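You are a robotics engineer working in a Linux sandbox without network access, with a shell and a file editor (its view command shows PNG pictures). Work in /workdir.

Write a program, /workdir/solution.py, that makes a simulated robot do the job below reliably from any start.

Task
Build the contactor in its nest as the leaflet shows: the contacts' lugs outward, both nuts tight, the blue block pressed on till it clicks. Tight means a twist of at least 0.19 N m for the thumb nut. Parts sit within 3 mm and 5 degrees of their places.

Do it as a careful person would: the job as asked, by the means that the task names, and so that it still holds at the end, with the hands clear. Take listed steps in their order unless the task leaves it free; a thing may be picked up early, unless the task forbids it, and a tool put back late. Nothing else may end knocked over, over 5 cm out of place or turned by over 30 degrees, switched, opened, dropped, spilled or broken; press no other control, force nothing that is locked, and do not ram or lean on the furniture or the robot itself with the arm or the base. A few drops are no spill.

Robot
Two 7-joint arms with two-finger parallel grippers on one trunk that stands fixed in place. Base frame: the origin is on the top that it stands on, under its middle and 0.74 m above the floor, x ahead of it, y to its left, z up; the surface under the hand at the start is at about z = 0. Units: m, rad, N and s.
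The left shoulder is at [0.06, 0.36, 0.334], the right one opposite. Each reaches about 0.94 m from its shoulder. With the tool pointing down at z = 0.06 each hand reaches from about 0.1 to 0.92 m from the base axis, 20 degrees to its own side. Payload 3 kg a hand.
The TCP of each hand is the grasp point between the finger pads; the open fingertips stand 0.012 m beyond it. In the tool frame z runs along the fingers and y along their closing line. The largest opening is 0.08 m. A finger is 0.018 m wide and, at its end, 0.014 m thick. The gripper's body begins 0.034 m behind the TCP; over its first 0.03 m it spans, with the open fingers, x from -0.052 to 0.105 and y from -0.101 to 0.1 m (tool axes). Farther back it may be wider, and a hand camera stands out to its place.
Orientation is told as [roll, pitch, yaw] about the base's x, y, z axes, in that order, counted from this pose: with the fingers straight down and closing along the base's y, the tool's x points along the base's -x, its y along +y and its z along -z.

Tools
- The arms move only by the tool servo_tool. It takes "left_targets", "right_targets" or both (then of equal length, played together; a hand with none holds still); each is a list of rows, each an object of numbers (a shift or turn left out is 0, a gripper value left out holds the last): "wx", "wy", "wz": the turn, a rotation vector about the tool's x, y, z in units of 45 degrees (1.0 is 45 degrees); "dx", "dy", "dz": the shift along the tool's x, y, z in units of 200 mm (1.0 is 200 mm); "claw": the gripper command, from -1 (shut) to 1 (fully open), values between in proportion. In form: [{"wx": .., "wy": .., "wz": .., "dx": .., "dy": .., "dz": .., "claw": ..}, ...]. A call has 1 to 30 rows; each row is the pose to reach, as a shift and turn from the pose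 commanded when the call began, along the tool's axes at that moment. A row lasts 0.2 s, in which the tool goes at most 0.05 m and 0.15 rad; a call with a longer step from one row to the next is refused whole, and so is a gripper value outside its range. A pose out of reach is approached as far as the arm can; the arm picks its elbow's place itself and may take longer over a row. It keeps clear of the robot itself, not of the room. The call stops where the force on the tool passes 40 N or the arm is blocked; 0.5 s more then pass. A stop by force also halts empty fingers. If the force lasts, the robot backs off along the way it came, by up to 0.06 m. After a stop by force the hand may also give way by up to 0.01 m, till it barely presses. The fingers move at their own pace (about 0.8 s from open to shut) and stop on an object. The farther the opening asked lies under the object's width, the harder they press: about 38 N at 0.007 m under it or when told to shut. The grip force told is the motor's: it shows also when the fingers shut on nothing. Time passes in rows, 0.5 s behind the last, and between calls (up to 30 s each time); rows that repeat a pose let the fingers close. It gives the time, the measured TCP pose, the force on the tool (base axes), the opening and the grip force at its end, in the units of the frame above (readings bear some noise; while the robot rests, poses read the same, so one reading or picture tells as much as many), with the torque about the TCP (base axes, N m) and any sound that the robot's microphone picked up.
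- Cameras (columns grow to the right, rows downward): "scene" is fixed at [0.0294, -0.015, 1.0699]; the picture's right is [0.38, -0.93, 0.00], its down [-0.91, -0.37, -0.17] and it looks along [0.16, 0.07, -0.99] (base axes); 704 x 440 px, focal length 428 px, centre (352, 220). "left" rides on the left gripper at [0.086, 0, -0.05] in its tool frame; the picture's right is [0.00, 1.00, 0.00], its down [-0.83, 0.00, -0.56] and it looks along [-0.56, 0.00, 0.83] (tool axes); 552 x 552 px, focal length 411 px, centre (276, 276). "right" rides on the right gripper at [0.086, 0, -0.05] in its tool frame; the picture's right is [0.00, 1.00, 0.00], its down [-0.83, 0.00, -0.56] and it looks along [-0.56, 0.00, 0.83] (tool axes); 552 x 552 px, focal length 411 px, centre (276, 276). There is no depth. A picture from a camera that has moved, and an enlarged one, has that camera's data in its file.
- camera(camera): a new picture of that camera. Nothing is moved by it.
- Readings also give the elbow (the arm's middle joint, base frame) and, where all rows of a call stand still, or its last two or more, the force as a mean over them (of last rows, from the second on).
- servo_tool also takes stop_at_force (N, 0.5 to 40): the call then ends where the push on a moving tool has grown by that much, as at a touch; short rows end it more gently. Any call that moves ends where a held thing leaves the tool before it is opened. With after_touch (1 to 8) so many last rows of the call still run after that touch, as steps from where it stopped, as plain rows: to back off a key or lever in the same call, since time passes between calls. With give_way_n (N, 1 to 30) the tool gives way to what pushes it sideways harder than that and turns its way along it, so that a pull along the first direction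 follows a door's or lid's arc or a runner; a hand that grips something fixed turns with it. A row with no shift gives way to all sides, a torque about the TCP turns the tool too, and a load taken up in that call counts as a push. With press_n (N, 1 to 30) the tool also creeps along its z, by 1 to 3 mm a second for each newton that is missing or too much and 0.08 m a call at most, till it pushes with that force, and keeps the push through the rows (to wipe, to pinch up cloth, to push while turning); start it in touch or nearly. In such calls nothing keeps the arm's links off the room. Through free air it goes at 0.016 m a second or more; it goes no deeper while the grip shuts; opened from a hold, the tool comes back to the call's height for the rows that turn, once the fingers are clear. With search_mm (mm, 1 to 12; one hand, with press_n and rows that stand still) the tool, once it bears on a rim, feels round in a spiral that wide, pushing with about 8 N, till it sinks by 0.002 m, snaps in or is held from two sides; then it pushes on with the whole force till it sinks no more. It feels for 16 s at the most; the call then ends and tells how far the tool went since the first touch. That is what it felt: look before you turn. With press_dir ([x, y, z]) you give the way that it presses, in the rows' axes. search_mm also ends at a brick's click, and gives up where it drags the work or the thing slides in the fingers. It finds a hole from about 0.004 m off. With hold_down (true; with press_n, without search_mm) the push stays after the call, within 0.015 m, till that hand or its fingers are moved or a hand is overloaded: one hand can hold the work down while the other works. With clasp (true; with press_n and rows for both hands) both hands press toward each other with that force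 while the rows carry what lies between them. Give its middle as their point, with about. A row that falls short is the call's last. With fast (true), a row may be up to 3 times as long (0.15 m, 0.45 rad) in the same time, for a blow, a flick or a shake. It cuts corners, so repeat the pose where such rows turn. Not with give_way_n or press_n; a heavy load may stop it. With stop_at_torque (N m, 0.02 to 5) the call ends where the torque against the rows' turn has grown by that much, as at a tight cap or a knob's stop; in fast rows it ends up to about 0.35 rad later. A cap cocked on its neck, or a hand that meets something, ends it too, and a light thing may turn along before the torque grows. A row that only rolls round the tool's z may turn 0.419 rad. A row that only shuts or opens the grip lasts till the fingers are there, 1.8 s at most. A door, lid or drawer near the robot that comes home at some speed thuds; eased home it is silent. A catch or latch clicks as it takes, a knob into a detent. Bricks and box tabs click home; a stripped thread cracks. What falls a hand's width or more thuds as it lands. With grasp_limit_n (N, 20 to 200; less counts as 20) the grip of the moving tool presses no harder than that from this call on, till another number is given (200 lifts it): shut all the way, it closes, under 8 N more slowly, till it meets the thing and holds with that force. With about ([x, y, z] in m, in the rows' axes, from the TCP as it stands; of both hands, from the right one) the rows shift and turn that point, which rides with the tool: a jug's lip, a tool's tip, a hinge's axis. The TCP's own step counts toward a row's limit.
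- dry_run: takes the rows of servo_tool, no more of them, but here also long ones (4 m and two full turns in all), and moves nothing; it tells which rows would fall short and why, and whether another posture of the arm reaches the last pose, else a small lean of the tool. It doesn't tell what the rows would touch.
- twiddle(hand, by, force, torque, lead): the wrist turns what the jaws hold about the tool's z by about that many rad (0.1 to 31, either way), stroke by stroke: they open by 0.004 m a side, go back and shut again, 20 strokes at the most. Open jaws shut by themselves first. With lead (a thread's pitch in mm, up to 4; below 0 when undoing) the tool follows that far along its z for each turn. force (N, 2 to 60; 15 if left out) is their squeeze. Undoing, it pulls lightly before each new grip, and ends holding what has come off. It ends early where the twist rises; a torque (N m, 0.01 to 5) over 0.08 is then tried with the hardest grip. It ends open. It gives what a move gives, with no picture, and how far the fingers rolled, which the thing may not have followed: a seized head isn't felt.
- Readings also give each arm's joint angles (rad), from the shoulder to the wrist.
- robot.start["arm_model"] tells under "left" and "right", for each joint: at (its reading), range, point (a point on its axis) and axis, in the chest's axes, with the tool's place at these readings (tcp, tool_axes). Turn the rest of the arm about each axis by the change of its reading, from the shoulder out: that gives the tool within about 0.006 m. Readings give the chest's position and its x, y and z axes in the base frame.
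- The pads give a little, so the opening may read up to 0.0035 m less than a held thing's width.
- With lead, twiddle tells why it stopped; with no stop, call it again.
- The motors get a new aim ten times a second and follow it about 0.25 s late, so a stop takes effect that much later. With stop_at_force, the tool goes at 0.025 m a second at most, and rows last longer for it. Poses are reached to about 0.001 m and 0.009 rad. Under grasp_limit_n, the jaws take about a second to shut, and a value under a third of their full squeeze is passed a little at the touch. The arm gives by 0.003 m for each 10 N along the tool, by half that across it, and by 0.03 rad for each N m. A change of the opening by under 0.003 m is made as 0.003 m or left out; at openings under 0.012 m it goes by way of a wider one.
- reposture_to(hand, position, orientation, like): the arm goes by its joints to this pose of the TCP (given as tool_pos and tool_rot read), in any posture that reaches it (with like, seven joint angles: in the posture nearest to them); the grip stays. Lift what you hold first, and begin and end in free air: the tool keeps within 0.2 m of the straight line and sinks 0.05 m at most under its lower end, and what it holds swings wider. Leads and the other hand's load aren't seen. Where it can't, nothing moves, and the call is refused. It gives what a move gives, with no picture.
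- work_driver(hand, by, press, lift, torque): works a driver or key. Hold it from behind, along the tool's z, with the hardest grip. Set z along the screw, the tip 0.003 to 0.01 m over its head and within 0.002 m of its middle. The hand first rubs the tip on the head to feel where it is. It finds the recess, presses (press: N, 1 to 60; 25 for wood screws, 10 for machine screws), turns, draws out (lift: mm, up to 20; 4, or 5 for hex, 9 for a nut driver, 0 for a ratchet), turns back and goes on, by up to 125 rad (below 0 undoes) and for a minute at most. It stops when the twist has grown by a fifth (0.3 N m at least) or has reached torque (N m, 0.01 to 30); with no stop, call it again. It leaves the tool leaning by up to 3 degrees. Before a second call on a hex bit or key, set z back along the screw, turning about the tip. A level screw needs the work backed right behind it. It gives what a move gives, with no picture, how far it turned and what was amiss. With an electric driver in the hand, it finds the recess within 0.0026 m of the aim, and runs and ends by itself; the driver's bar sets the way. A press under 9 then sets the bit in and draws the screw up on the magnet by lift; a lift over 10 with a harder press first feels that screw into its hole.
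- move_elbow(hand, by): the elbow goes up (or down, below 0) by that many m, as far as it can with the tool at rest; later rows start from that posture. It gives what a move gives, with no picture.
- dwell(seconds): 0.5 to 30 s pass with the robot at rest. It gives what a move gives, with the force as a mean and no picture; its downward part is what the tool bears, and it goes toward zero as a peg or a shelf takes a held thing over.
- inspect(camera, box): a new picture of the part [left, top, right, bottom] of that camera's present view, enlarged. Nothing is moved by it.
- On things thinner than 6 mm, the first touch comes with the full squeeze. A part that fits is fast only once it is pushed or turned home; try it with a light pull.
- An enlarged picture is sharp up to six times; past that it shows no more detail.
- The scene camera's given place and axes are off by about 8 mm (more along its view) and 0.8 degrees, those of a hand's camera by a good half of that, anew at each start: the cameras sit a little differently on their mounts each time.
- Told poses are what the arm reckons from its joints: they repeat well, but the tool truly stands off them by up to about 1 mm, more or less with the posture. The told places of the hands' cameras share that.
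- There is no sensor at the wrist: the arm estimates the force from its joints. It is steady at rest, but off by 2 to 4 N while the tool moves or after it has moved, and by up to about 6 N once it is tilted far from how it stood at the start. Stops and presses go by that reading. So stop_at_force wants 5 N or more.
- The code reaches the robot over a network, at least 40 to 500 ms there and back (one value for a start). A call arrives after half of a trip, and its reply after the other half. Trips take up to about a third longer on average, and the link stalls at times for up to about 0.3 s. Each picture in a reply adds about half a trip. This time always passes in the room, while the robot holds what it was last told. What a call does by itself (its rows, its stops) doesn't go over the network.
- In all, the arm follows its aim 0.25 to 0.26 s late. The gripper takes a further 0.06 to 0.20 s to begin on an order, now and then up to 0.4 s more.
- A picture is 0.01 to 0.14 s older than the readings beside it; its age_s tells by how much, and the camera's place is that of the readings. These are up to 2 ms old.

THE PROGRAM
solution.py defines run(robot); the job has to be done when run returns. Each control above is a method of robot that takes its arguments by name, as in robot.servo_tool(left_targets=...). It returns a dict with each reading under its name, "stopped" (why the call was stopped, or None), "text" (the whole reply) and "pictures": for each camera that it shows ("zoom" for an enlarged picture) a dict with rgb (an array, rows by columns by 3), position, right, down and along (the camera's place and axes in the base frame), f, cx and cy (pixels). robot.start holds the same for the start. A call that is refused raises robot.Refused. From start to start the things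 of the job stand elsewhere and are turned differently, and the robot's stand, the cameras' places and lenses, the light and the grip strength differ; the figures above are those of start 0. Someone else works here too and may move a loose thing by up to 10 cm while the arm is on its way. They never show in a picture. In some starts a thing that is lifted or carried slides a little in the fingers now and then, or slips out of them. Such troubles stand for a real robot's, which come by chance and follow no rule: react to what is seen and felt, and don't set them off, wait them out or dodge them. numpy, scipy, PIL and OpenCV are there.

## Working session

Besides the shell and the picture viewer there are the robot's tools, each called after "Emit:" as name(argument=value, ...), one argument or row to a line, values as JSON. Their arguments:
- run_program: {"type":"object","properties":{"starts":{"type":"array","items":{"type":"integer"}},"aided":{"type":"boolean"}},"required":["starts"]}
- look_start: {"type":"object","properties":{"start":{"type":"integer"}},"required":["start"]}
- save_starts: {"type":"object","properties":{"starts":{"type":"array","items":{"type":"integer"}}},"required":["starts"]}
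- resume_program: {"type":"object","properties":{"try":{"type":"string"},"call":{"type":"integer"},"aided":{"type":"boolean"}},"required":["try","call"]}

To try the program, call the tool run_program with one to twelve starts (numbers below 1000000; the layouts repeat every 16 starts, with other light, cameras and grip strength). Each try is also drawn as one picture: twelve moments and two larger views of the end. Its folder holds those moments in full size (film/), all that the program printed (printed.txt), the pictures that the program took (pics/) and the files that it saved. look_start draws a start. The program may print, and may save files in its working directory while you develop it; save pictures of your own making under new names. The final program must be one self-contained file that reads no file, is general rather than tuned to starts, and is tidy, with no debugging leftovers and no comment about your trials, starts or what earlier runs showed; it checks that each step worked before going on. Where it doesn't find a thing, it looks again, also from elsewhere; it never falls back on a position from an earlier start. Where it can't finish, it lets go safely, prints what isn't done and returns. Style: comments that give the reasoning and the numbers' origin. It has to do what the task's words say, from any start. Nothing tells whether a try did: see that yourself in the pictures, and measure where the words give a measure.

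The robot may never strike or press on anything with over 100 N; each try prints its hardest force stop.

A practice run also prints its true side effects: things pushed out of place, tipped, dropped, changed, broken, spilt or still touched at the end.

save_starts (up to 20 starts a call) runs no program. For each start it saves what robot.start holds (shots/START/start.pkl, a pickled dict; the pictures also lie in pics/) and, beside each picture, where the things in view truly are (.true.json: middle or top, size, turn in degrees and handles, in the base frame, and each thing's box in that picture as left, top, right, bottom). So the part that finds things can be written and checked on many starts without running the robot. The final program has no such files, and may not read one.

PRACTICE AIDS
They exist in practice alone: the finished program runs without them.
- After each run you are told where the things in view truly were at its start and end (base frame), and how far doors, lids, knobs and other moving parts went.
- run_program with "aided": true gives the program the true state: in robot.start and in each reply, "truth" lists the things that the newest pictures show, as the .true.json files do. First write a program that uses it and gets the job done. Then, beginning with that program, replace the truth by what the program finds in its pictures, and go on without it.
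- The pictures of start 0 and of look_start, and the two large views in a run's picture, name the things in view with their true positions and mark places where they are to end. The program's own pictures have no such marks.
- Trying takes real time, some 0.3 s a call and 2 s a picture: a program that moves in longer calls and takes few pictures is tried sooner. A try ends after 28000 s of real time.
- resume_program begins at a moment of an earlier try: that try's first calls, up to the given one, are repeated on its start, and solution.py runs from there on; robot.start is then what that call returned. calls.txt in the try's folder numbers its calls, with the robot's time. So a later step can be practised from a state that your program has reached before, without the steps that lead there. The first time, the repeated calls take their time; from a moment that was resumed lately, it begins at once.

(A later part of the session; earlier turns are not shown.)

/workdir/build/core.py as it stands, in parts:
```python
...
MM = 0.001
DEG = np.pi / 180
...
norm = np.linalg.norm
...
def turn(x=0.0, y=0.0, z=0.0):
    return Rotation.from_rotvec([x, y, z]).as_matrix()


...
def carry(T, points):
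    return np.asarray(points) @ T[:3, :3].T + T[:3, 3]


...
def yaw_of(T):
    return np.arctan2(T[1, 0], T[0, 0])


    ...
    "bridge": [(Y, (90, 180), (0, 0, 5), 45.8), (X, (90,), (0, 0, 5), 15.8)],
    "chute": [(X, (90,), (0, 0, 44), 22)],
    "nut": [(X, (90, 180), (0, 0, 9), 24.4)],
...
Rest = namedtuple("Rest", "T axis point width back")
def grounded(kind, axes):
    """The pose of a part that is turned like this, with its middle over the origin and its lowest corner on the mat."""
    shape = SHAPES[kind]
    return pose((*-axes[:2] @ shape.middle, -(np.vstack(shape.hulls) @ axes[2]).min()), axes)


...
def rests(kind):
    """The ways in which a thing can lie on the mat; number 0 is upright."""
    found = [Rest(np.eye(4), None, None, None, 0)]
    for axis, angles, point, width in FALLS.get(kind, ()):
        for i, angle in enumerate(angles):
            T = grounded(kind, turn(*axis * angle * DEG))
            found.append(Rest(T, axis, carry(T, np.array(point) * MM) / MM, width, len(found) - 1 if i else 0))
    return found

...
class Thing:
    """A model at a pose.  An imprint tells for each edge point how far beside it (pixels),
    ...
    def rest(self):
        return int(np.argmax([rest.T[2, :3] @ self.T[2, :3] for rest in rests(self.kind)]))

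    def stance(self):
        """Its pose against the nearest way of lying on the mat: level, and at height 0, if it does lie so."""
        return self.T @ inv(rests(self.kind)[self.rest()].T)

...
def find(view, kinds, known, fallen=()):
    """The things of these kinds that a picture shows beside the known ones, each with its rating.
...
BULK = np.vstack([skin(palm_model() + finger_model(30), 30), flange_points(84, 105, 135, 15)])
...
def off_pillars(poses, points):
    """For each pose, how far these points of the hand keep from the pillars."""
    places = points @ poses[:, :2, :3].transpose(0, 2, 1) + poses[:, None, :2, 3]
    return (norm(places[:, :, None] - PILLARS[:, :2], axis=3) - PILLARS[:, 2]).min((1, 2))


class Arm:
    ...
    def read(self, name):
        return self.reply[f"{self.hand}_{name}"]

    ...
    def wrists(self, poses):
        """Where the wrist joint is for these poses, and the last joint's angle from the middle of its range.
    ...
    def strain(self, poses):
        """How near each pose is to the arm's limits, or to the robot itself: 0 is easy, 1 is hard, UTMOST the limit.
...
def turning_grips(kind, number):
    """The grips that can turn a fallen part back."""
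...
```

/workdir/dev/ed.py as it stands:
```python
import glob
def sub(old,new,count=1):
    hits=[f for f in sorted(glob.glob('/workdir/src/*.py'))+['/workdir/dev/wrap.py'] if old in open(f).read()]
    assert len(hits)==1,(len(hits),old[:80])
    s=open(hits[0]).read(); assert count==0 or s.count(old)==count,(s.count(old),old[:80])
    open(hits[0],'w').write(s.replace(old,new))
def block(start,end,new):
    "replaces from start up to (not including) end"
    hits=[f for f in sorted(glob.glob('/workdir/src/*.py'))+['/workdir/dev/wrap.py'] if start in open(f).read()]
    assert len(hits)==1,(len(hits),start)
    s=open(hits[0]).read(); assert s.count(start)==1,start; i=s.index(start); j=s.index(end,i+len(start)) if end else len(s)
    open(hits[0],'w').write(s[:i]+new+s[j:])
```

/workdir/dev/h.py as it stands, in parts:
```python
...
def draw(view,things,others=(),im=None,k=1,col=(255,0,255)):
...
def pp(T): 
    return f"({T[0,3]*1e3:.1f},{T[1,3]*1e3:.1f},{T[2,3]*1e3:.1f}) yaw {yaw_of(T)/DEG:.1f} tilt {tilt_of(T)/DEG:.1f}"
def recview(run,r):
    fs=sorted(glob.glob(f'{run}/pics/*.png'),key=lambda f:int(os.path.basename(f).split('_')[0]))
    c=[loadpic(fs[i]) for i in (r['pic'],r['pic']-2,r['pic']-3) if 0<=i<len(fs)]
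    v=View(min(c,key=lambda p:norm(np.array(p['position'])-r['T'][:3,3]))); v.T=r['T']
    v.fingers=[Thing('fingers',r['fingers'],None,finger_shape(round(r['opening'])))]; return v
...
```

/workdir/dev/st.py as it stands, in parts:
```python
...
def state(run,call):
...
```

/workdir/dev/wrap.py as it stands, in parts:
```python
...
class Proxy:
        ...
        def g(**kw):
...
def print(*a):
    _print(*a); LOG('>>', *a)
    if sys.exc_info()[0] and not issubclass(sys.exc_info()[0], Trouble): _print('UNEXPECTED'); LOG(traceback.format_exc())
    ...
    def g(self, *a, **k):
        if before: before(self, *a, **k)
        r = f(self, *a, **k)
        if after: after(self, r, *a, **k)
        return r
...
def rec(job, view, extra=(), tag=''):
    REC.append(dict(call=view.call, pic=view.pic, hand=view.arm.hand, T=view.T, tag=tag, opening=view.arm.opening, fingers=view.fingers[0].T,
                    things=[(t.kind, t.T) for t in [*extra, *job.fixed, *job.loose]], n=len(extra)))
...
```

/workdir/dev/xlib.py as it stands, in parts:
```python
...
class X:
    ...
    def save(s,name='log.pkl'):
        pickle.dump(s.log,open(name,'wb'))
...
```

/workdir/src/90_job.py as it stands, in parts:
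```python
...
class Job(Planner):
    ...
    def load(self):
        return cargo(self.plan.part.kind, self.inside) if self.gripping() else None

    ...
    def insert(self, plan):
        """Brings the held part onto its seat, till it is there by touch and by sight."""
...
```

```bash
cd /workdir && cat dev/wrap.py; cat dev/st.py; grep -l "twiddle stopped: the arm was blocked" runs/0[456]*/dev.log
```

```text
# ======================= DEV WRAPPER (not part of the final program) =======================
import pickle, time, traceback, os, sys
DEV = dict(resume=None, stop=None)
class Proxy:
    def __init__(s, r): s._r = r; s.n = 0; s.start = r.start; s.Refused = r.Refused; s.pics = 2
    def __getattr__(s, k):
        f = getattr(s._r, k)
        def g(**kw):
            s.n += 1
            r = f(**kw)
            if k in ('camera', 'inspect'): s.pics += 1
            if r.get('stopped'): LOG(f'   [{k} stopped: {r["stopped"][:400 if "limit" in r["stopped"] else 90]}]')
            for key in r:
                if 'sound' in key.lower() or 'hear' in key.lower(): LOG('   [sound]', key, r[key])
            if k == 'servo_tool' and 'out of reach' in r['text']: LOG('   [reach]', [l for l in r['text'].splitlines() if 'out of reach' in l][0][40:200])
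            if k == 'dry_run':
                bad = [v for kk, v in r.items() if 'fall short' in kk]
                if bad: LOG('   [dry]', str(bad[0])[:95])
            return r
        return g
P = None; _log = None; REC = []
def LOG(*a):
    _log.write(f'{P.n:4d} ' + ' '.join(str(x) for x in a) + '\n'); _log.flush()
_print = print
def print(*a):
    _print(*a); LOG('>>', *a)
    if sys.exc_info()[0] and not issubclass(sys.exc_info()[0], Trouble): _print('UNEXPECTED'); LOG(traceback.format_exc())
def f6(T): return ' '.join(f'{v:.1f}' for v in untwist(T) / spread(1, 1, 1, 1, 1, 1))
def p3(T): return f'({T[0,3]*1e3:.0f},{T[1,3]*1e3:.0f},{T[2,3]*1e3:.0f}) {yaw_of(T)/DEG:.0f}d' + (f' tilt {tilt_of(T)/DEG:.0f}' if tilt_of(T) > 0.03 else '')
def hook(cls, name, after=None, before=None):
    f = getattr(cls, name)
    def g(self, *a, **k):
        if before: before(self, *a, **k)
        r = f(self, *a, **k)
        if after: after(self, r, *a, **k)
        return r
    setattr(cls, name, g)
def rec(job, view, extra=(), tag=''):
    REC.append(dict(call=view.call, pic=view.pic, hand=view.arm.hand, T=view.T, tag=tag, opening=view.arm.opening, fingers=view.fingers[0].T,
                    things=[(t.kind, t.T) for t in [*extra, *job.fixed, *job.loose]], n=len(extra)))
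def _v(arm, view, *a): view.call = P.n; view.pic = P.pics
hook(Arm, 'view', _v)
hook(Bench, 'gauge', lambda j, r, arm: LOG('gauge', arm.hand, f6(arm.mount), 'frame', f6(j.frame.T), 'nest', f6(inv(j.frame.T) @ j.nest.T)))
hook(Bench, 'take_stock', lambda j, r: LOG('stock', 'leaflet', p3(j.leaflet.T), 'missing', dict(j.missing()), len(j.loose), [(t.kind, p3(t.T)) for t in j.loose]))
def _n0(j, view, *a): j._before = list(j.loose)
def _n1(j, r, view, *a):
    for t in j._before:
        if t not in j.loose: LOG('   gone', t.kind, p3(t.T), 'pic', view.pic)
    for t in j.loose:
        if t not in j._before: LOG('   new', t.kind, p3(t.T), 'rest', t.rest(), 'pic', view.pic)
    rec(j, view, tag='note')
hook(Bench, 'note', _n1, _n0)
_imp = imprint_of
def imprint_of(view, part, others):
    LOG('   took', f6(inv(view.arm.seen(view)) @ part.T @ JOB.plan.grip.T), 'z %.1f sup %.2f open %.1f pic %d' % (part.T[2, 3] * 1e3, support(view, part, others), view.arm.opening, view.pic)); rec(JOB, view, [part], 'held')
    return _imp(view, part, others)
def _held(j, part, view):
    LOG('   held', f6(j.inside @ j.plan.grip.T), 'sup %.2f open %.1f pic %d' % (support(view, part, j.assembly), view.arm.opening, view.pic)); rec(j, view, [part], 'held')
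hook(Job, 'held', _held)
hook(Bench, 'register', lambda j, r, view, held=(): (rec(j, view, held, 'reg'), setattr(j, '_sup', r), r < 0.6 and LOG('   poor reg %.2f pic %d' % (r, view.pic))))
hook(Job, 'compare', lambda j, r, plan: LOG('      off', f6(inv(r[2] @ j.inside) @ r[1] @ j.inside), 'frame sup %.2f' % j._sup, 'F', plan.arm.read('wrist_force')))
hook(Job, 'approach', before=lambda j, p: LOG('PICK', p.part.kind, p.arm.hand, p3(p.part.T), 'w', p.grip.width, 'hand', p3(p.part.T @ p.grip.T), '->',
     p3(inv(j.frame.T) @ p.target) if p.drop is not None else 'MAT ' + p3(p.target), 'drop', p.drop, 'rest', p.part.rest(), p.grip.rest))
def checkpoint(j, *a):
    if j.plan: return
    state = dict(arms=[{k: v for k, v in a.__dict__.items() if k != 'robot'} for a in j.arms], 
                 **{k: [{kk: vv for kk, vv in t.__dict__.items() if kk != 'shape'} for t in (getattr(j, k) if k in ('loose', 'placed') else [getattr(j, k)])] for k in ('frame', 'nest', 'leaflet', 'loose', 'placed')})
    for a in state['arms']: a['reply'] = {k: v for k, v in a['reply'].items() if k != 'pictures'}
    os.makedirs('state', exist_ok=True); pickle.dump(state, open(f'state/{P.n}.pkl', 'wb')); LOG('checkpoint', 'cpu %.0f' % time.process_time())
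    if DEV['stop'] and DEV['stop'](j): raise SystemExit
hook(Job, 'next_plan', before=checkpoint)
def _sits(j, r, plan, view, heights):
    T = max(r, key=rating_of)[1] if len(heights) > 5 else r[0][1]
    LOG('   SITS', plan.part.kind, f6(inv(plan.target) @ T), 'sup', *('%.2f' % s for s, _ in r), 'pic', view.pic); rec(j, view, [Thing(plan.part.kind, T)], 'sits')
_cal = calibrated
def calibrated(views, stand):
    r = _cal(views, stand); LOG('   calibrated', len(views), *('%.2f' % support(v, stand) for v in views)); return r
hook(Job, 'sight', lambda j, r, view, part: r or LOG('   not sighted', part.kind, 'pic', view.pic))
hook(Job, 'sitting', _sits)
hook(Job, 'lower', lambda j, r, plan, goal: LOG('   left %.1f' % (r * 1e3)))
hook(Arm, 'servo', lambda a, r, poses, *k, **kw: (r == 'it fell short' or not r and a.miss(a.aim) > 3.5 and not kw.get('press_n')) and LOG('   short', f6(inv(poses[-1]) @ a.told()), 'at', p3(a.told()), a.read('joint angles')))
hook(Job, 'recover', before=lambda j: LOG('RECOVER at', p3(j.plan.arm.aim), 'gripping', j.gripping()))
hook(Bench, 'reconsider', lambda j, r, view, part: LOG('   reconsider', part.kind, 'rest', part.rest(), 'pic', view.pic))
hook(Arm, 'screw', lambda a, r, *k: LOG('   screw', k, r, a.reply.get('fingers rolled'), 'z %.1f' % (a.aim[2, 3] * 1e3)))
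_fp = find_propped
def find_propped(views, kind, point, known):
    t = time.process_time(); s, part = r = _fp(views, kind, point, known)
    LOG('   HUNT', kind, np.round(point * 1e3), 'sup %.2f' % s, part and p3(part.T), part and 'rest %d slant %.0f' % (part.rest(), tilt_of(part.stance()) / DEG), 'pics', [v.pic for v in views], 'cpu %.0f' % (time.process_time() - t))
    for v in views: rec(JOB, v, [part], 'hunt'); REC[-1].update(kind=kind, point=point, group=views[0].pic, sure=s)
    pickle.dump(REC, open('rec.pkl', 'wb'))
    return r
def restore(j, state):
    for a, d in zip(j.arms, state['arms']): a.__dict__.update(d)
    def thing(d):
        t = Thing(d['kind'], d['T']); t.__dict__.update(d); return t
    for k in ('frame', 'nest', 'leaflet'): setattr(j, k, thing(state[k][0]))
    for k in ('loose', 'placed'): setattr(j, k, [thing(d) for d in state[k]])
def run(robot):
    global P, _log, JOB
    P = Proxy(robot); _log = open('dev.log', 'w'); t0 = time.time()
    if DEV['resume']:
        P.start = pickle.load(open('/workdir/shots/0/start.pkl', 'rb'))
    job = JOB = Job(P)
    if DEV['resume']: restore(job, pickle.load(open(DEV['resume'], 'rb'))); job.take_stock = lambda: None
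    try:
        try: job.work(); print('BUILT')
        except Trouble as t: print('NOT FINISHED', t)
        job.withdraw()
    except SystemExit: pass
    except Exception: print(''.join(l for l in traceback.format_exc().splitlines(True)[-14:] if '~~' not in l and 'f(self' not in l and ', in g' not in l))
    pickle.dump(REC, open('rec.pkl', 'wb')); LOG('END real %.0f cpu %.0f' % (time.time() - t0, time.process_time()))
hook(Arm, 'grope', lambda a, r: LOG('   GROPE', a.reply['time'], str(a.reply['stopped'])[20:90], a.read('wrist_force'), {k: v for k, v in a.reply.items() if 'since' in k or 'touch' in k}))
_fe = far_edge
def far_edge(view):
    r = _fe(view); LOG('edge %.3f' % r); return r
def _f0(a, tool, **k): a._f = np.array(a.read('wrist_force'))
def _f1(a, r, tool, **k):
    f = np.array(a.read('wrist_force'))
    if norm(f) > 9 and tool == 'servo_tool' and not k.get('press_n'):
        names = [fr.name for fr in traceback.extract_stack() if fr.name not in ('g', 'call', '_f1', 'servo')][-3:]
        LOG('   FORCE', f, 'was', a._f, 'at', p3(a.told()), 'open %.1f' % a.opening, names)
hook(Arm, 'call', _f1, _f0)
def _fk(m, q):
    Pp = np.array(m['point'] + [m['tcp']]); A = np.array(m['axis'])
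    for i in range(7):
        r = Rotation.from_rotvec(A[i] * (q[i] - m['at'][i]))
        Pp[i + 1:] = r.apply(Pp[i + 1:] - Pp[i]) + Pp[i]
        if i < 6: A[i + 1:] = r.apply(A[i + 1:])
    return Pp + [0, 0, 0.334], A
def _near(a, r, tool, **k):
    for key in a.reply:
        if 'leant' in key or 'leaned' in key or 'touch' in key and 'since' not in key: LOG('   LEAN', key, a.reply[key], 'at', p3(a.told()), a.read('joint angles'))
    est = a.off_partner(a.told()[None])[0] + 0.1
    if est < 0.16:
        Pp, A = _fk(P.start['arm_model'][a.hand], a.read('joint angles'))
        ds = [norm(np.maximum(abs((Pp[4] + s * 0.08 * A[5])[:2] - a.shoulder[:2] * (1, -1)) - (0, 0.075), 0)) for s in (1, -1)]
        LOG('   NEAR', a.hand, 'est %.3f true %.3f %.3f wz %.2f' % (est, *ds, Pp[4][2]), p3(a.told()), a.read('joint angles'))
hook(Arm, 'call', _near)
# loads a checkpoint into a Job without a robot
exec(open('/workdir/dev/h.py').read())
class Fake:
    class Refused(Exception): pass
    start=pickle.load(open('/workdir/shots/0/start.pkl','rb'))
def state(run,call):
    j=Job(Fake()); s=pickle.load(open(f'/workdir/runs/{run}/state/{call}.pkl','rb'))
    for a,d in zip(j.arms,s['arms']): a.__dict__.update(d)
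    def thing(d):
        t=Thing(d['kind'],d['T']); t.__dict__.update(d); return t
    for k in ('frame','nest','leaflet'): setattr(j,k,thing(s[k][0]))
    for k in ('loose','placed'): setattr(j,k,[thing(d) for d in s[k]])
    return j
runs/068_start84/dev.log
```

```bash
cd /workdir && python3 - <<'EOF'
import pickle, numpy as np
r=pickle.load(open('runs/068_start84/rec.pkl','rb'))
print(type(r), len(r))
k = r if isinstance(r,list) else list(r.values())
print(type(k[0]), k[0].keys() if hasattr(k[0],'keys') else [type(x) for x in k[0]])
EOF
sed -n '/PICK nut/,$p' runs/068_start84/dev.log | head -70; ls runs/068_start84/film
```

```text
<class 'list'> 270
<class 'dict'> dict_keys(['call', 'pic', 'hand', 'T', 'tag', 'opening', 'fingers', 'things', 'n'])
 576 PICK nut left (383,-228,0) 0d w 24.4 hand (383,-228,18) -0d -> (-58,0,108) -80d drop 0.0 rest 0 0
 584    took 0.5 0.1 1.0 -0.2 -0.1 0.0 z 1.4 sup 0.97 open 23.9 pic 168
 588    held 0.3 0.1 1.1 -0.2 -0.1 0.0 sup 0.93 open 23.9 pic 169
 588       off 2.6 -1.4 26.5 -0.6 -0.1 0.2 frame sup 0.67 F [1.0, 1.3, 2.1]
 590    held 0.2 0.1 1.0 -0.2 -0.0 0.0 sup 0.91 open 23.9 pic 170
 590       off -0.1 0.7 19.8 -0.2 -0.3 0.2 frame sup 0.75 F [-1.9, -0.3, 3.0]
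 592    held 0.1 0.1 0.9 -0.2 0.0 -0.0 sup 0.93 open 23.9 pic 171
 592       off -0.9 -0.5 14.2 -0.0 0.2 0.1 frame sup 0.77 F [-0.8, 2.1, 1.7]
 594    held 0.1 0.1 0.9 -0.2 0.1 -0.0 sup 0.93 open 23.9 pic 172
 594       off -0.7 0.4 15.0 -0.0 0.3 0.1 frame sup 0.77 F [-1.7, 1.6, 2.3]
 595    [servo_tool stopped: stopped in row 9 (left hand): the force on the tool changed by as much as was asked; the c]
 596    held 0.0 0.2 0.9 -0.2 0.0 -0.0 sup 0.90 open 23.9 pic 173
 596       off -0.6 -0.1 4.7 -0.0 0.2 0.2 frame sup 0.77 F [-0.1, 1.7, 5.4]
 596    left 4.7
 597    screw (31, 0.08, 15) False 17.802 z 127.4
 598    SITS nut -0.6 -0.8 3.2 -0.3 -0.3 0.0 sup 0.33 0.88 0.93 0.94 0.94 0.70 0.27 pic 174
 600    screw (31, 0.08, 15) False 15.725 z 127.1
 601    SITS nut -0.6 -0.7 1.1 -0.3 -0.2 -0.0 sup 0.92 0.94 0.94 0.36 0.28 0.25 0.24 pic 175
 603    [twiddle stopped: the twist at the wrist rose to the torque asked for]
 603    screw (31, 0.08, 15) True 4.102 z 126.6
 604    SITS nut 0.0 -0.2 0.3 0.1 0.1 0.0 sup 0.94 0.92 0.86 0.37 0.31 0.34 0.26 pic 176
 606    [twiddle stopped: the twist at the wrist rose to the torque asked for]
 606    screw (2, 0.3, 60) True 1.082 z 126.8
 607    SITS nut 0.3 -0.6 0.5 -0.0 -0.2 0.0 sup 0.96 0.97 0.93 0.28 0.22 0.20 0.18 pic 177
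 609    [twiddle stopped: the twist at the wrist rose to the torque asked for]
 609    screw (2, 0.3, 60) True 0.035 z 126.4
 612    SITS nut -0.5 -0.1 -0.2 -0.2 0.4 0.0 sup 0.93 0.60 0.26 0.36 0.31 pic 178
 612 checkpoint cpu 90
 619 PICK nut left (83,-196,-0) -0d w 24.4 hand (84,-195,20) 60d tilt 15 -> MAT (160,-80,0) -30d drop None rest 0 0
 622    NEAR left est 0.158 true 0.253 0.234 wz 0.24 (84,-194,64) 60d tilt 15 [0.972, 0.532, 0.464, 2.316, -0.346, 0.154, -0.398]
 625    NEAR left est 0.156 true 0.252 0.232 wz 0.21 (86,-196,32) 60d tilt 15 [1.037, 0.614, 0.386, 2.278, -0.379, 0.101, -0.38]
 626    NEAR left est 0.157 true 0.252 0.233 wz 0.20 (86,-195,20) 60d tilt 15 [1.061, 0.646, 0.358, 2.265, -0.389, 0.079, -0.375]
 627    NEAR left est 0.157 true 0.253 0.233 wz 0.20 (86,-196,20) 60d tilt 15 [1.061, 0.646, 0.356, 2.265, -0.389, 0.079, -0.375]
 628    took -0.3 0.3 1.0 -0.3 0.1 -0.0 z 0.6 sup 0.94 open 23.4 pic 180
 630    NEAR left est 0.157 true 0.253 0.231 wz 0.24 (86,-196,60) 60d tilt 15 [0.974, 0.546, 0.457, 2.304, -0.354, 0.154, -0.396]
 633    held -0.4 0.2 0.9 -0.3 -0.0 0.0 sup 0.89 open 23.4 pic 181
 639 checkpoint cpu 102
 640 PICK nut left (160,-79,0) -30d w 24.4 hand (160,-79,18) -30d -> (58,0,108) -120d drop 0.0 rest 0 0
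 647    took 0.9 0.1 1.2 0.0 0.1 0.0 z 1.2 sup 0.95 open 24.2 pic 184
 651    held 0.7 0.1 1.3 0.0 0.0 0.0 sup 0.80 open 24.2 pic 185
 651       off 2.0 -0.6 26.0 -0.1 -0.3 -0.1 frame sup 0.72 F [-1.8, 0.1, 4.2]
 653    held 0.7 0.1 1.3 0.0 0.0 0.0 sup 0.82 open 24.2 pic 186
 653       off -0.9 0.4 19.4 0.3 -0.2 -0.0 frame sup 0.78 F [-0.9, -0.8, 3.5]
 655    held 0.7 0.1 1.3 0.0 0.0 0.0 sup 0.82 open 24.2 pic 187
 655       off -0.7 -0.5 15.2 0.1 0.3 0.0 frame sup 0.81 F [-1.3, 0.2, 2.3]
 656    [servo_tool stopped: stopped in row 9 (left hand): the force on the tool changed by as much as was asked; the c]
 657    held 0.7 0.1 1.3 0.0 -0.0 -0.0 sup 0.84 open 24.2 pic 188
 657       off -0.4 -0.0 4.7 0.1 0.2 -0.1 frame sup 0.81 F [-3.2, 0.0, 5.1]
 657    left 4.7
 658    [twiddle stopped: the arm was blocked (arm near the robot's body); the commanded pose is now the measured on]
 658    screw (31, 0.08, 15) False 5.952 z 132.9
 659    SITS nut 0.4 0.5 4.6 0.0 -0.3 -0.0 sup 0.25 0.27 0.84 0.92 0.98 0.99 0.96 pic 189
 661    [twiddle stopped: the arm was blocked (arm near the robot's body); the commanded pose is now the measured on]
 661    screw (31, 0.08, 15) False 2.793 z 132.2
 662    SITS nut 0.0 0.4 4.1 -0.2 -0.2 -0.0 sup 0.31 0.33 0.89 0.92 0.98 0.98 0.90 pic 190
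 664    [twiddle stopped: the arm was blocked (arm near the robot's body); the commanded pose is now the measured on]
 664    screw (31, 0.08, 15) False 2.81 z 131.7
 665    SITS nut 0.1 1.1 4.2 0.3 0.0 -0.0 sup 0.32 0.38 0.88 0.92 0.97 0.98 0.37 pic 191
 667    [twiddle stopped: the arm was blocked (arm near the robot's body); the commanded pose is now the measured on]
 667    screw (31, 0.08, 15) False 2.81 z 132.0
 668    SITS nut -0.4 1.3 4.1 0.3 0.2 -0.0 sup 0.33 0.71 0.83 0.92 0.94 0.94 0.34 pic 192
 669    [servo_tool stopped: stopped in row 1 (left hand): the arm was blocked (arm near the robot's body); the command]
 669 >> NOT FINISHED the left arm stopped on its way: stopped in row 1 (left hand): the arm was blocked (arm near the robot's body); the commanded pose is now the measured one
 674 END real 1204 cpu 108
00_0s.png
01_36s.png
02_77s.png
03_136s.png
04_195s.png
05_281s.png
06_430s.png
07_598s.png
08_783s.png
09_947s.png
10_1132s.png
11_1308s.png
```

```bash
cd /workdir && python3 - <<'EOF'
exec(open('/workdir/dev/st.py').read())
r=pickle.load(open('runs/068_start84/rec.pkl','rb'))
j=state('068_start84',639)
a=j.arms[0]
print(a.read('joint angles'), a.read('elbow'))
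for e in r:
    if e['call']>=585 and e['tag']=='reg':
        T=e['fingers']; w,roll=a.wrists(T[None])
        print(e['call'], e['hand'], np.round(T[:3,3]*1e3), round(yaw_of(T)/DEG), 'roll %.2f'%roll[0], 'strain %.2f'%a.strain([T])[0], 'wrist dist %.3f'%norm(w[0]-a.shoulder), 'pillars %.3f'%off_pillars(T[None],BULK)[0])
print(j.arms[1].parked, j.arms[1].aim[:3,3])
EOF
ls runs/066_start84; ls runs | grep start84; grep -n -A12 "twiddle" runs/066_start84/calls.txt | head -5
```

```text
[0.209, 0.469, 0.942, 2.576, -0.422, 0.291, -1.117] [0.2279, 0.2559, 0.5939]
588 left [303.  41. 151.] 10 roll -1.26 strain 0.57 wrist dist 0.313 pillars 0.202
590 left [300.  42. 144.] 10 roll -1.25 strain 0.58 wrist dist 0.311 pillars 0.199
592 left [300.  41. 139.] 10 roll -1.26 strain 0.57 wrist dist 0.312 pillars 0.200
594 left [300.  42. 140.] 10 roll -1.26 strain 0.58 wrist dist 0.312 pillars 0.200
596 left [300.  41. 129.] 10 roll -1.26 strain 0.58 wrist dist 0.312 pillars 0.200
598 left [300.  42. 127.] -111 roll 2.92 strain 1.06 wrist dist 0.310 pillars 0.177
601 left [300.  41. 127.] -111 roll 2.92 strain 1.06 wrist dist 0.308 pillars 0.177
604 left [301.  41. 126.] 54 roll -0.49 strain 0.57 wrist dist 0.314 pillars 0.193
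607 left [300.  41. 126.] -21 roll -1.79 strain 0.65 wrist dist 0.311 pillars 0.219
612 left [301.  41. 166.] -25 roll -1.86 strain 0.68 wrist dist 0.314 pillars 0.213
651 left [302. 156. 150.] -30 roll -2.18 strain 0.91 wrist dist 0.228 pillars 0.165
653 left [300. 159. 144.] -30 roll -2.18 strain 0.92 wrist dist 0.225 pillars 0.162
655 left [299. 158. 140.] -30 roll -2.18 strain 0.92 wrist dist 0.227 pillars 0.163
657 left [300. 158. 129.] -30 roll -2.18 strain 0.92 wrist dist 0.226 pillars 0.163
659 left [299. 157. 132.] -4 roll -1.74 strain 0.90 wrist dist 0.232 pillars 0.146
662 left [300. 156. 132.] 18 roll -1.35 strain 0.90 wrist dist 0.231 pillars 0.120
665 left [299. 157. 131.] 42 roll -0.95 strain 0.90 wrist dist 0.232 pillars 0.113
668 left [299. 157. 132.] 65 roll -0.53 strain 0.91 wrist dist 0.228 pillars 0.112
True [ 0.4  -0.38  0.68]
calls.txt
film
film.png
pics
printed.txt
solution.py
066_start84
067_start84
068_start84
613:613 948.2 s twiddle
614-614 948.5 s camera
615-615 950.8 s servo_tool
616:616 1010.4 s twiddle
617-617 1010.7 s camera
```

View /workdir/runs/068_start84/film.png

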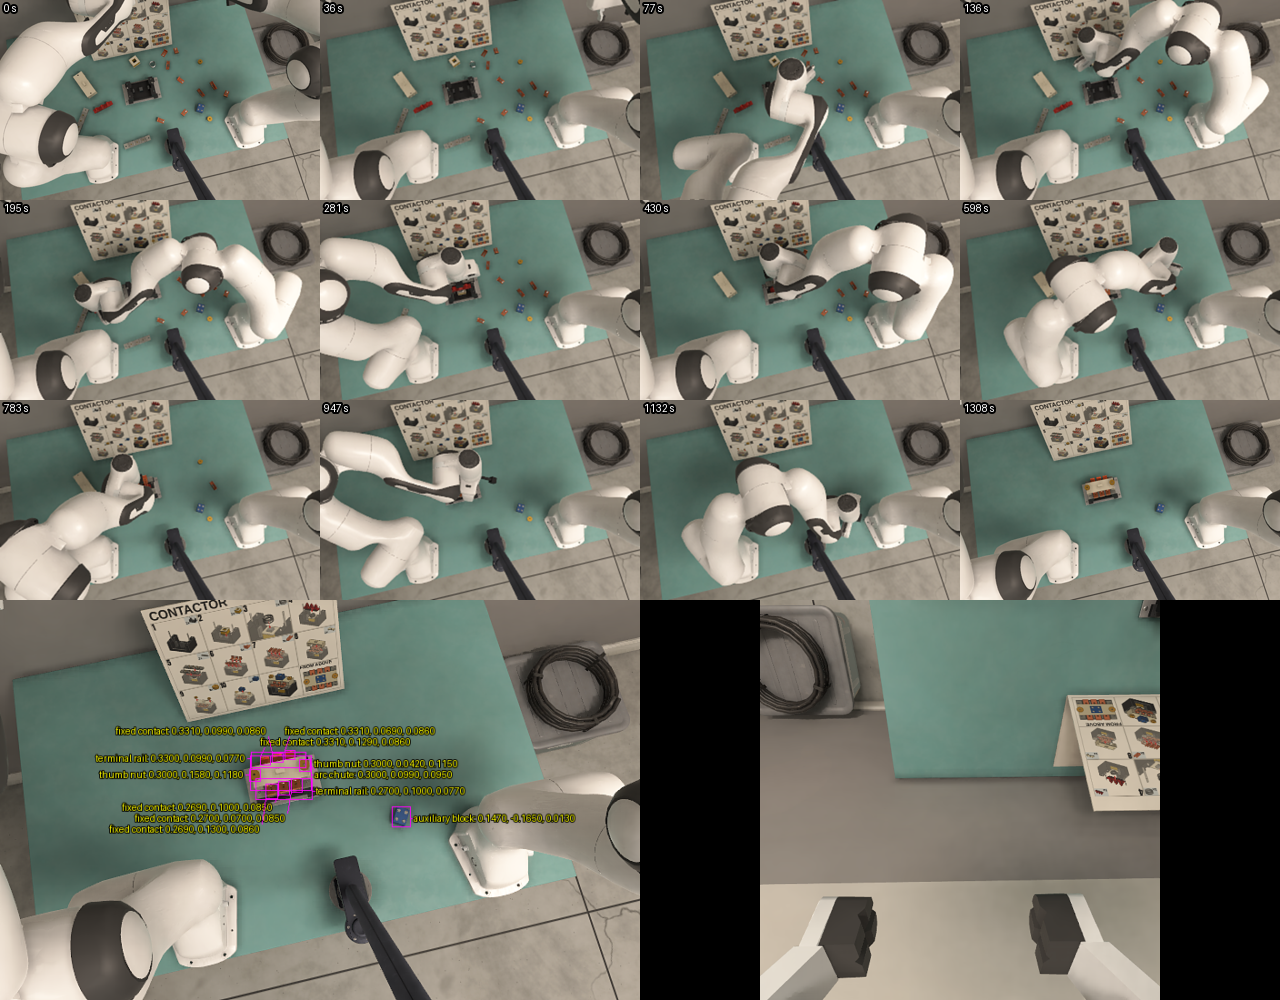

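```bash
cd /workdir && cat dev/h.py; cat dev/t_plans.py | head -40; sed -n 1,80p src/30_vision.py | grep -n "def \|class " ; grep -n "class Thing" -A60 src/*.py | sed -n 1,70p; grep -n checkpoint runs/068_start151/dev.log | tail -14; sed -n 361,372p runs/068_start151/dev.log
```

```text
# dev helper: loads the current sources
import glob,sys,pickle,json,time,os
sys.path.insert(0,'/workdir/dev')
for _f in sorted(glob.glob('/workdir/src/*.py')): exec(compile(open(_f).read(),_f,'exec'))
from sheet import sheet,gam
from PIL import Image
np.set_printoptions(precision=3,suppress=True,linewidth=200)
def loadpic(path):
    p=json.load(open(path[:-4]+'.json')); p['rgb']=np.array(Image.open(path).convert('RGB')); return p
def draw(view,things,others=(),im=None,k=1,col=(255,0,255)):
    if im is None: im=cv2.resize(gam(view.rgb,0.7),None,fx=k,fy=k,interpolation=cv2.INTER_CUBIC)
    for t in things:
        keep=view.visible(t,[*things,*others])
        if len(keep):
            px=view.measure(t,keep,1)[1]
            for p in ((px+0.5)*k-0.5).round().astype(int):
                if 0<=p[0]<im.shape[1] and 0<=p[1]<im.shape[0]: im[p[1],p[0]]=col
    return im
def pp(T): 
    return f"({T[0,3]*1e3:.1f},{T[1,3]*1e3:.1f},{T[2,3]*1e3:.1f}) yaw {yaw_of(T)/DEG:.1f} tilt {tilt_of(T)/DEG:.1f}"
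def recview(run,r):
    fs=sorted(glob.glob(f'{run}/pics/*.png'),key=lambda f:int(os.path.basename(f).split('_')[0]))
    c=[loadpic(fs[i]) for i in (r['pic'],r['pic']-2,r['pic']-3) if 0<=i<len(fs)]
    v=View(min(c,key=lambda p:norm(np.array(p['position'])-r['T'][:3,3]))); v.T=r['T']
    v.fingers=[Thing('fingers',r['fingers'],None,finger_shape(round(r['opening'])))]; return v
def f6(T): return ' '.join(f'{v:.1f}' for v in untwist(T) / spread(1, 1, 1, 1, 1, 1))
exec(open('/workdir/dev/st.py').read())
import sys
from multiprocessing import Pool
runs={}
for run in sorted(glob.glob('runs/0[4-6]*_start*')):
    st=sorted(int(os.path.basename(f)[:-4]) for f in glob.glob(run+'/state/*.pkl'))
    if st and st[0]<130 and os.path.exists(run+'/dev.log') and 'stock' in open(run+'/dev.log').read(): runs[int(run.split('start')[1])%16]=(run[5:],st[0])
real=Arm.off_partner
def one(lay):
    run,call=runs[lay]; j=state(run,call); out=[f'layout {lay} {run} frame {pp(j.frame.T)}']
    for part in j.loose:
        step=STEP_OF[part.kind]; res=[]
        others=[o for o in j.loose if STEPS.index(STEP_OF[o.kind])>=STEPS.index(step)]
        later=j.relief_for(step,others); seats=j.open_seats(step)
        for f in (lambda s,p: np.ones(len(p)), real):
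            Arm.off_partner=f
            d=[min((c for c,_ in direct_plans(later,a,part,seats)),default=np.inf) for a in j.arms]
            k=[min((c for c,_ in picks(later,a,part.T,grips(part))),default=np.inf) for a in j.arms]
            res.append((np.round(d,1),np.round(k,1)))
        if min(res[1][0])>min(res[0][0])+1.5 or min(res[1][1])>min(res[0][1])+1 or min(res[1][1])>5:
            out.append(f'   {part.kind:8s} ({part.T[0,3]:.3f},{part.T[1,3]:.3f}) direct {res[0][0]} -> {res[1][0]}  fetch {res[0][1]} -> {res[1][1]}')
    # seats
    return '\n'.join(out)
with Pool(os.cpu_count()) as p:
    for o in p.imap(one,sorted(runs)): print(o,flush=True)
3:class Thing:
7:    def __init__(self, kind, T, imprint=None, shape=None):
10:    def corners(self):
13:    def top(self):
16:    def middle(self):
19:    def rest(self):
22:    def stance(self):
26:    def askew(self):
29:    def propped(self):
33:    def freedom(self, slide, rise, spin):
40:class View:
43:    def __init__(self, picture, mount=np.eye(4), gains=1.0):
55:    def tint(self):
60:    def grain(self):
67:    def solid(self):
src/30_vision.py:3:class Thing:
src/30_vision.py-4-    """A model at a pose.  An imprint tells for each edge point how far beside it (pixels),
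src/30_vision.py-5-    and how clearly, an earlier picture from the same side showed its edge."""
src/30_vision.py-6-
src/30_vision.py-7-    def __init__(self, kind, T, imprint=None, shape=None):
src/30_vision.py-8-        self.kind, self.T, self.imprint, self.shape = kind, T, imprint, shape or SHAPES[kind]
src/30_vision.py-9-
src/30_vision.py-10-    def corners(self):
src/30_vision.py-11-        return carry(self.T, np.vstack(self.shape.hulls))
src/30_vision.py-12-
src/30_vision.py-13-    def top(self):
src/30_vision.py-14-        return self.corners()[:, 2].max()
src/30_vision.py-15-
src/30_vision.py-16-    def middle(self):
src/30_vision.py-17-        return carry(self.T, self.shape.middle)
src/30_vision.py-18-
src/30_vision.py-19-    def rest(self):
src/30_vision.py-20-        return int(np.argmax([rest.T[2, :3] @ self.T[2, :3] for rest in rests(self.kind)]))
src/30_vision.py-21-
src/30_vision.py-22-    def stance(self):
src/30_vision.py-23-        """Its pose against the nearest way of lying on the mat: level, and at height 0, if it does lie so."""
src/30_vision.py-24-        return self.T @ inv(rests(self.kind)[self.rest()].T)
src/30_vision.py-25-
src/30_vision.py-26-    def askew(self):
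src/30_vision.py-27-        return tilt_of(self.stance()) > 5 * DEG
src/30_vision.py-28-
src/30_vision.py-29-    def propped(self):
src/30_vision.py-30-        """Whether it lies on or against another thing, and not flat on the mat."""
src/30_vision.py-31-        return self.askew() or self.corners()[:, 2].min() > 2.5 * MM
src/30_vision.py-32-
src/30_vision.py-33-    def freedom(self, slide, rise, spin):
src/30_vision.py-34-        """The spread of its pose as it lies on the mat: it may slide and spin, but hardly rise or tilt."""
src/30_vision.py-35-        up = abs(self.T[2, :3])
src/30_vision.py-36-        spin *= bool(PERIODS[self.kind] or up[2] < 0.9)
src/30_vision.py-37-        return spread(*(slide + (rise - slide) * up), *(spin * up))
src/30_vision.py-38-
src/30_vision.py-39-
src/30_vision.py-40-class View:
src/30_vision.py-41-    """A picture, the camera's pose as told, and (T) its pose as best known."""
src/30_vision.py-42-
src/30_vision.py-43-    def __init__(self, picture, mount=np.eye(4), gains=1.0):
src/30_vision.py-44-        axes = np.array([picture["right"], picture["down"], picture["along"]]).T
src/30_vision.py-45-        self.told = pose(picture["position"], Rotation.from_matrix(axes).as_matrix())
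src/30_vision.py-46-        self.T = self.told @ mount
src/30_vision.py-47-        self.rgb, self.gains, self.f = picture["rgb"], gains, picture["f"]
src/30_vision.py-48-        self.centre = np.array([picture["cx"], picture["cy"]]) - 0.5
src/30_vision.py-49-        self.size = np.array(self.rgb.shape[1::-1])
src/30_vision.py-50-        self.fingers, self.accounted = [], None
src/30_vision.py-51-        # The root lifts the edges of the black frame; the blur calms the grain.
src/30_vision.py-52-        self.image = cv2.GaussianBlur(np.sqrt(self.rgb.astype(np.float32) / 255), (0, 0), 0.9)
src/30_vision.py-53-
src/30_vision.py-54-    @cached_property
src/30_vision.py-55-    def tint(self):
src/30_vision.py-56-        rgb = cv2.GaussianBlur(np.float32(self.rgb * self.gains), (0, 0), 1) + 6
src/30_vision.py-57-        return np.log(rgb[..., ::2] / rgb[..., 1:2])
src/30_vision.py-58-
src/30_vision.py-59-    @cached_property
src/30_vision.py-60-    def grain(self):
src/30_vision.py-61-        """The edges' directions, as doubled angles, so that it does not matter which side is the brighter."""
src/30_vision.py-62-        dx, dy = (cv2.Sobel(self.image, cv2.CV_32F, *order, scale=0.25) for order in ((1, 0), (0, 1)))
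src/30_vision.py-63-        field = np.dstack([(dx * dx - dy * dy).sum(2), (2 * dx * dy).sum(2)])
310: 607 checkpoint cpu 106
325: 630 checkpoint cpu 110
340: 655 checkpoint cpu 113
345: 673 checkpoint cpu 117
360: 696 checkpoint cpu 120
370: 815 checkpoint cpu 215
380: 850 checkpoint cpu 247
390: 893 checkpoint cpu 280
400: 928 checkpoint cpu 311
407: 955 checkpoint cpu 315
416: 980 checkpoint cpu 317
430:1098 checkpoint cpu 383
438:1122 checkpoint cpu 385
446:1146 checkpoint cpu 387
 697 PICK chute left (481,279,0) 90d w 49.9 hand (481,279,34) 90d -> (0,0,76) 0d drop 0.0 rest 0 0
 704    took -0.3 -0.0 0.8 -0.2 0.2 0.1 z 0.3 sup 0.91 open 49.6 pic 201
 707    [servo_tool stopped: stopped in row 10 (left hand): the held thing left the tool; the commanded pose is now the]
 707 >> Setback: the left arm stopped on its way: stopped in row 10 (left hand): the held thing left the tool; the commanded pose is now the measured one
 707 RECOVER at (329,86,171) 90d gripping False
 727    HUNT chute [301.  50.  97.] sup 0.35 (454,106,62) -39d tilt 114 rest 1 slant 63 pics [207, 208, 209] cpu 28
 736    HUNT chute [301.  50.  50.] sup 0.20 (375,89,70) 127d tilt 62 rest 1 slant 49 pics [210, 211, 212] cpu 28
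 806    new chute (469,106,0) 105d rest 0 pic 252
 815    HUNT chute [469. 106.  19.] sup 0.26 (465,106,42) 108d tilt 151 rest 1 slant 61 pics [253, 254, 255] cpu 30
 815 checkpoint cpu 215
 817 PICK chute left (469,106,0) 105d w 22 hand (469,106,46) -165d -> MAT (460,300,0) 90d drop None rest 0 0
 821    reconsider chute rest 0 pic 256
```

```bash
cd /workdir && python3 - <<'EOF'
import sys; sys.path.insert(0,'/workdir/dev')
from ed import *
sub('''    "chute": [(X, (90,), (0, 0, 44), 22)],''','''    "chute": [(X, (90,), (0, 0, 44), 22), (X, (180,), (0, 0, 12), 32.9)],''')
sub('''        for i, angle in enumerate(angles):
            T = grounded(kind, turn(*axis * angle * DEG))
            found.append(Rest(T, axis, carry(T, np.array(point) * MM) / MM, width, len(found) - 1 if i else 0))''','''        for angle in angles:
            T, back = grounded(kind, turn(*axis * angle * DEG)), len(found) - 1 if angle > 90 else 0
            found.append(Rest(T, axis, carry(T, np.array(point) * MM) / MM, width, back))''')
EOF
cat > /tmp/t_ch.py <<'EOF'
exec(open('/workdir/dev/st.py').read())
run='runs/068_start151'
R=pickle.load(open(run+'/rec.pkl','rb'))
j=state('068_start151',815)
ims=[]
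for r in R:
    if r['tag']=='note' and r['pic'] in (205,206,252,256,257,263,295,296,302,303,357):
        v=recview(run,r); v.gains=j.arms[r['hand']=='right'].gains
        known=[Thing(k,T) for k,T in r['things'] if k!='chute']
        f=find(v,['chute'],known,{'chute'})
        print(r['pic'],[(round(s,2),t.rest(),pp(t.stance())) for s,t in f])
        ims.append(cv2.resize(draw(v,[t for _,t in f]),(420,420)))
while len(ims)%4: ims.append(0*ims[0])
Image.fromarray(np.vstack([np.hstack(ims[i:i+4]) for i in range(0,len(ims),4)])).save('/tmp/ch.png')
print([(g.width,g.opening,g.rest,pp(rests('chute')[2].T@g.T),pp(g.leaves)) for g in turning_grips('chute',2)])
print([(g.width,g.opening,g.rest,pp(rests('chute')[1].T@g.T),pp(g.leaves)) for g in turning_grips('chute',1)])
EOF
python3 /tmp/t_ch.py
```

```text
206 [(np.float64(0.51), 2, '(468.4,107.2,0.1) yaw 105.0 tilt 0.0')]
252 []
256 [(np.float64(0.62), 2, '(468.3,106.6,0.5) yaw 105.0 tilt 0.0')]
257 [(np.float64(0.69), 2, '(468.5,107.0,0.2) yaw 105.0 tilt 0.0')]
263 []
295 []
296 [(np.float64(0.8), 2, '(459.3,297.9,0.2) yaw 89.0 tilt 0.0')]
302 []
303 []
357 []
[(32.9, 42.9, 1, '(0.0,-4.0,33.4) yaw -90.0 tilt 30.0', '(-0.0,19.0,30.1) yaw 0.0 tilt 100.0'), (32.9, 42.9, 1, '(-0.0,4.0,33.4) yaw 90.0 tilt 30.0', '(-0.0,19.0,30.1) yaw -180.0 tilt 100.0'), (32.9, 42.9, 1, '(-0.0,-6.1,33.1) yaw 90.0 tilt 50.0', '(0.0,19.0,30.1) yaw -0.0 tilt 100.0'), (32.9, 42.9, 1, '(0.0,6.1,33.1) yaw -90.0 tilt 50.0', '(0.0,19.0,30.1) yaw 180.0 tilt 100.0')]
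[(22, 32, 0, '(0.0,-28.7,31.8) yaw -90.0 tilt 30.0', '(0.0,3.3,4.3) yaw 0.0 tilt 10.0'), (22, 32, 0, '(-0.0,-30.9,31.6) yaw 90.0 tilt 50.0', '(-0.0,3.3,4.3) yaw -0.0 tilt 10.0')]
```

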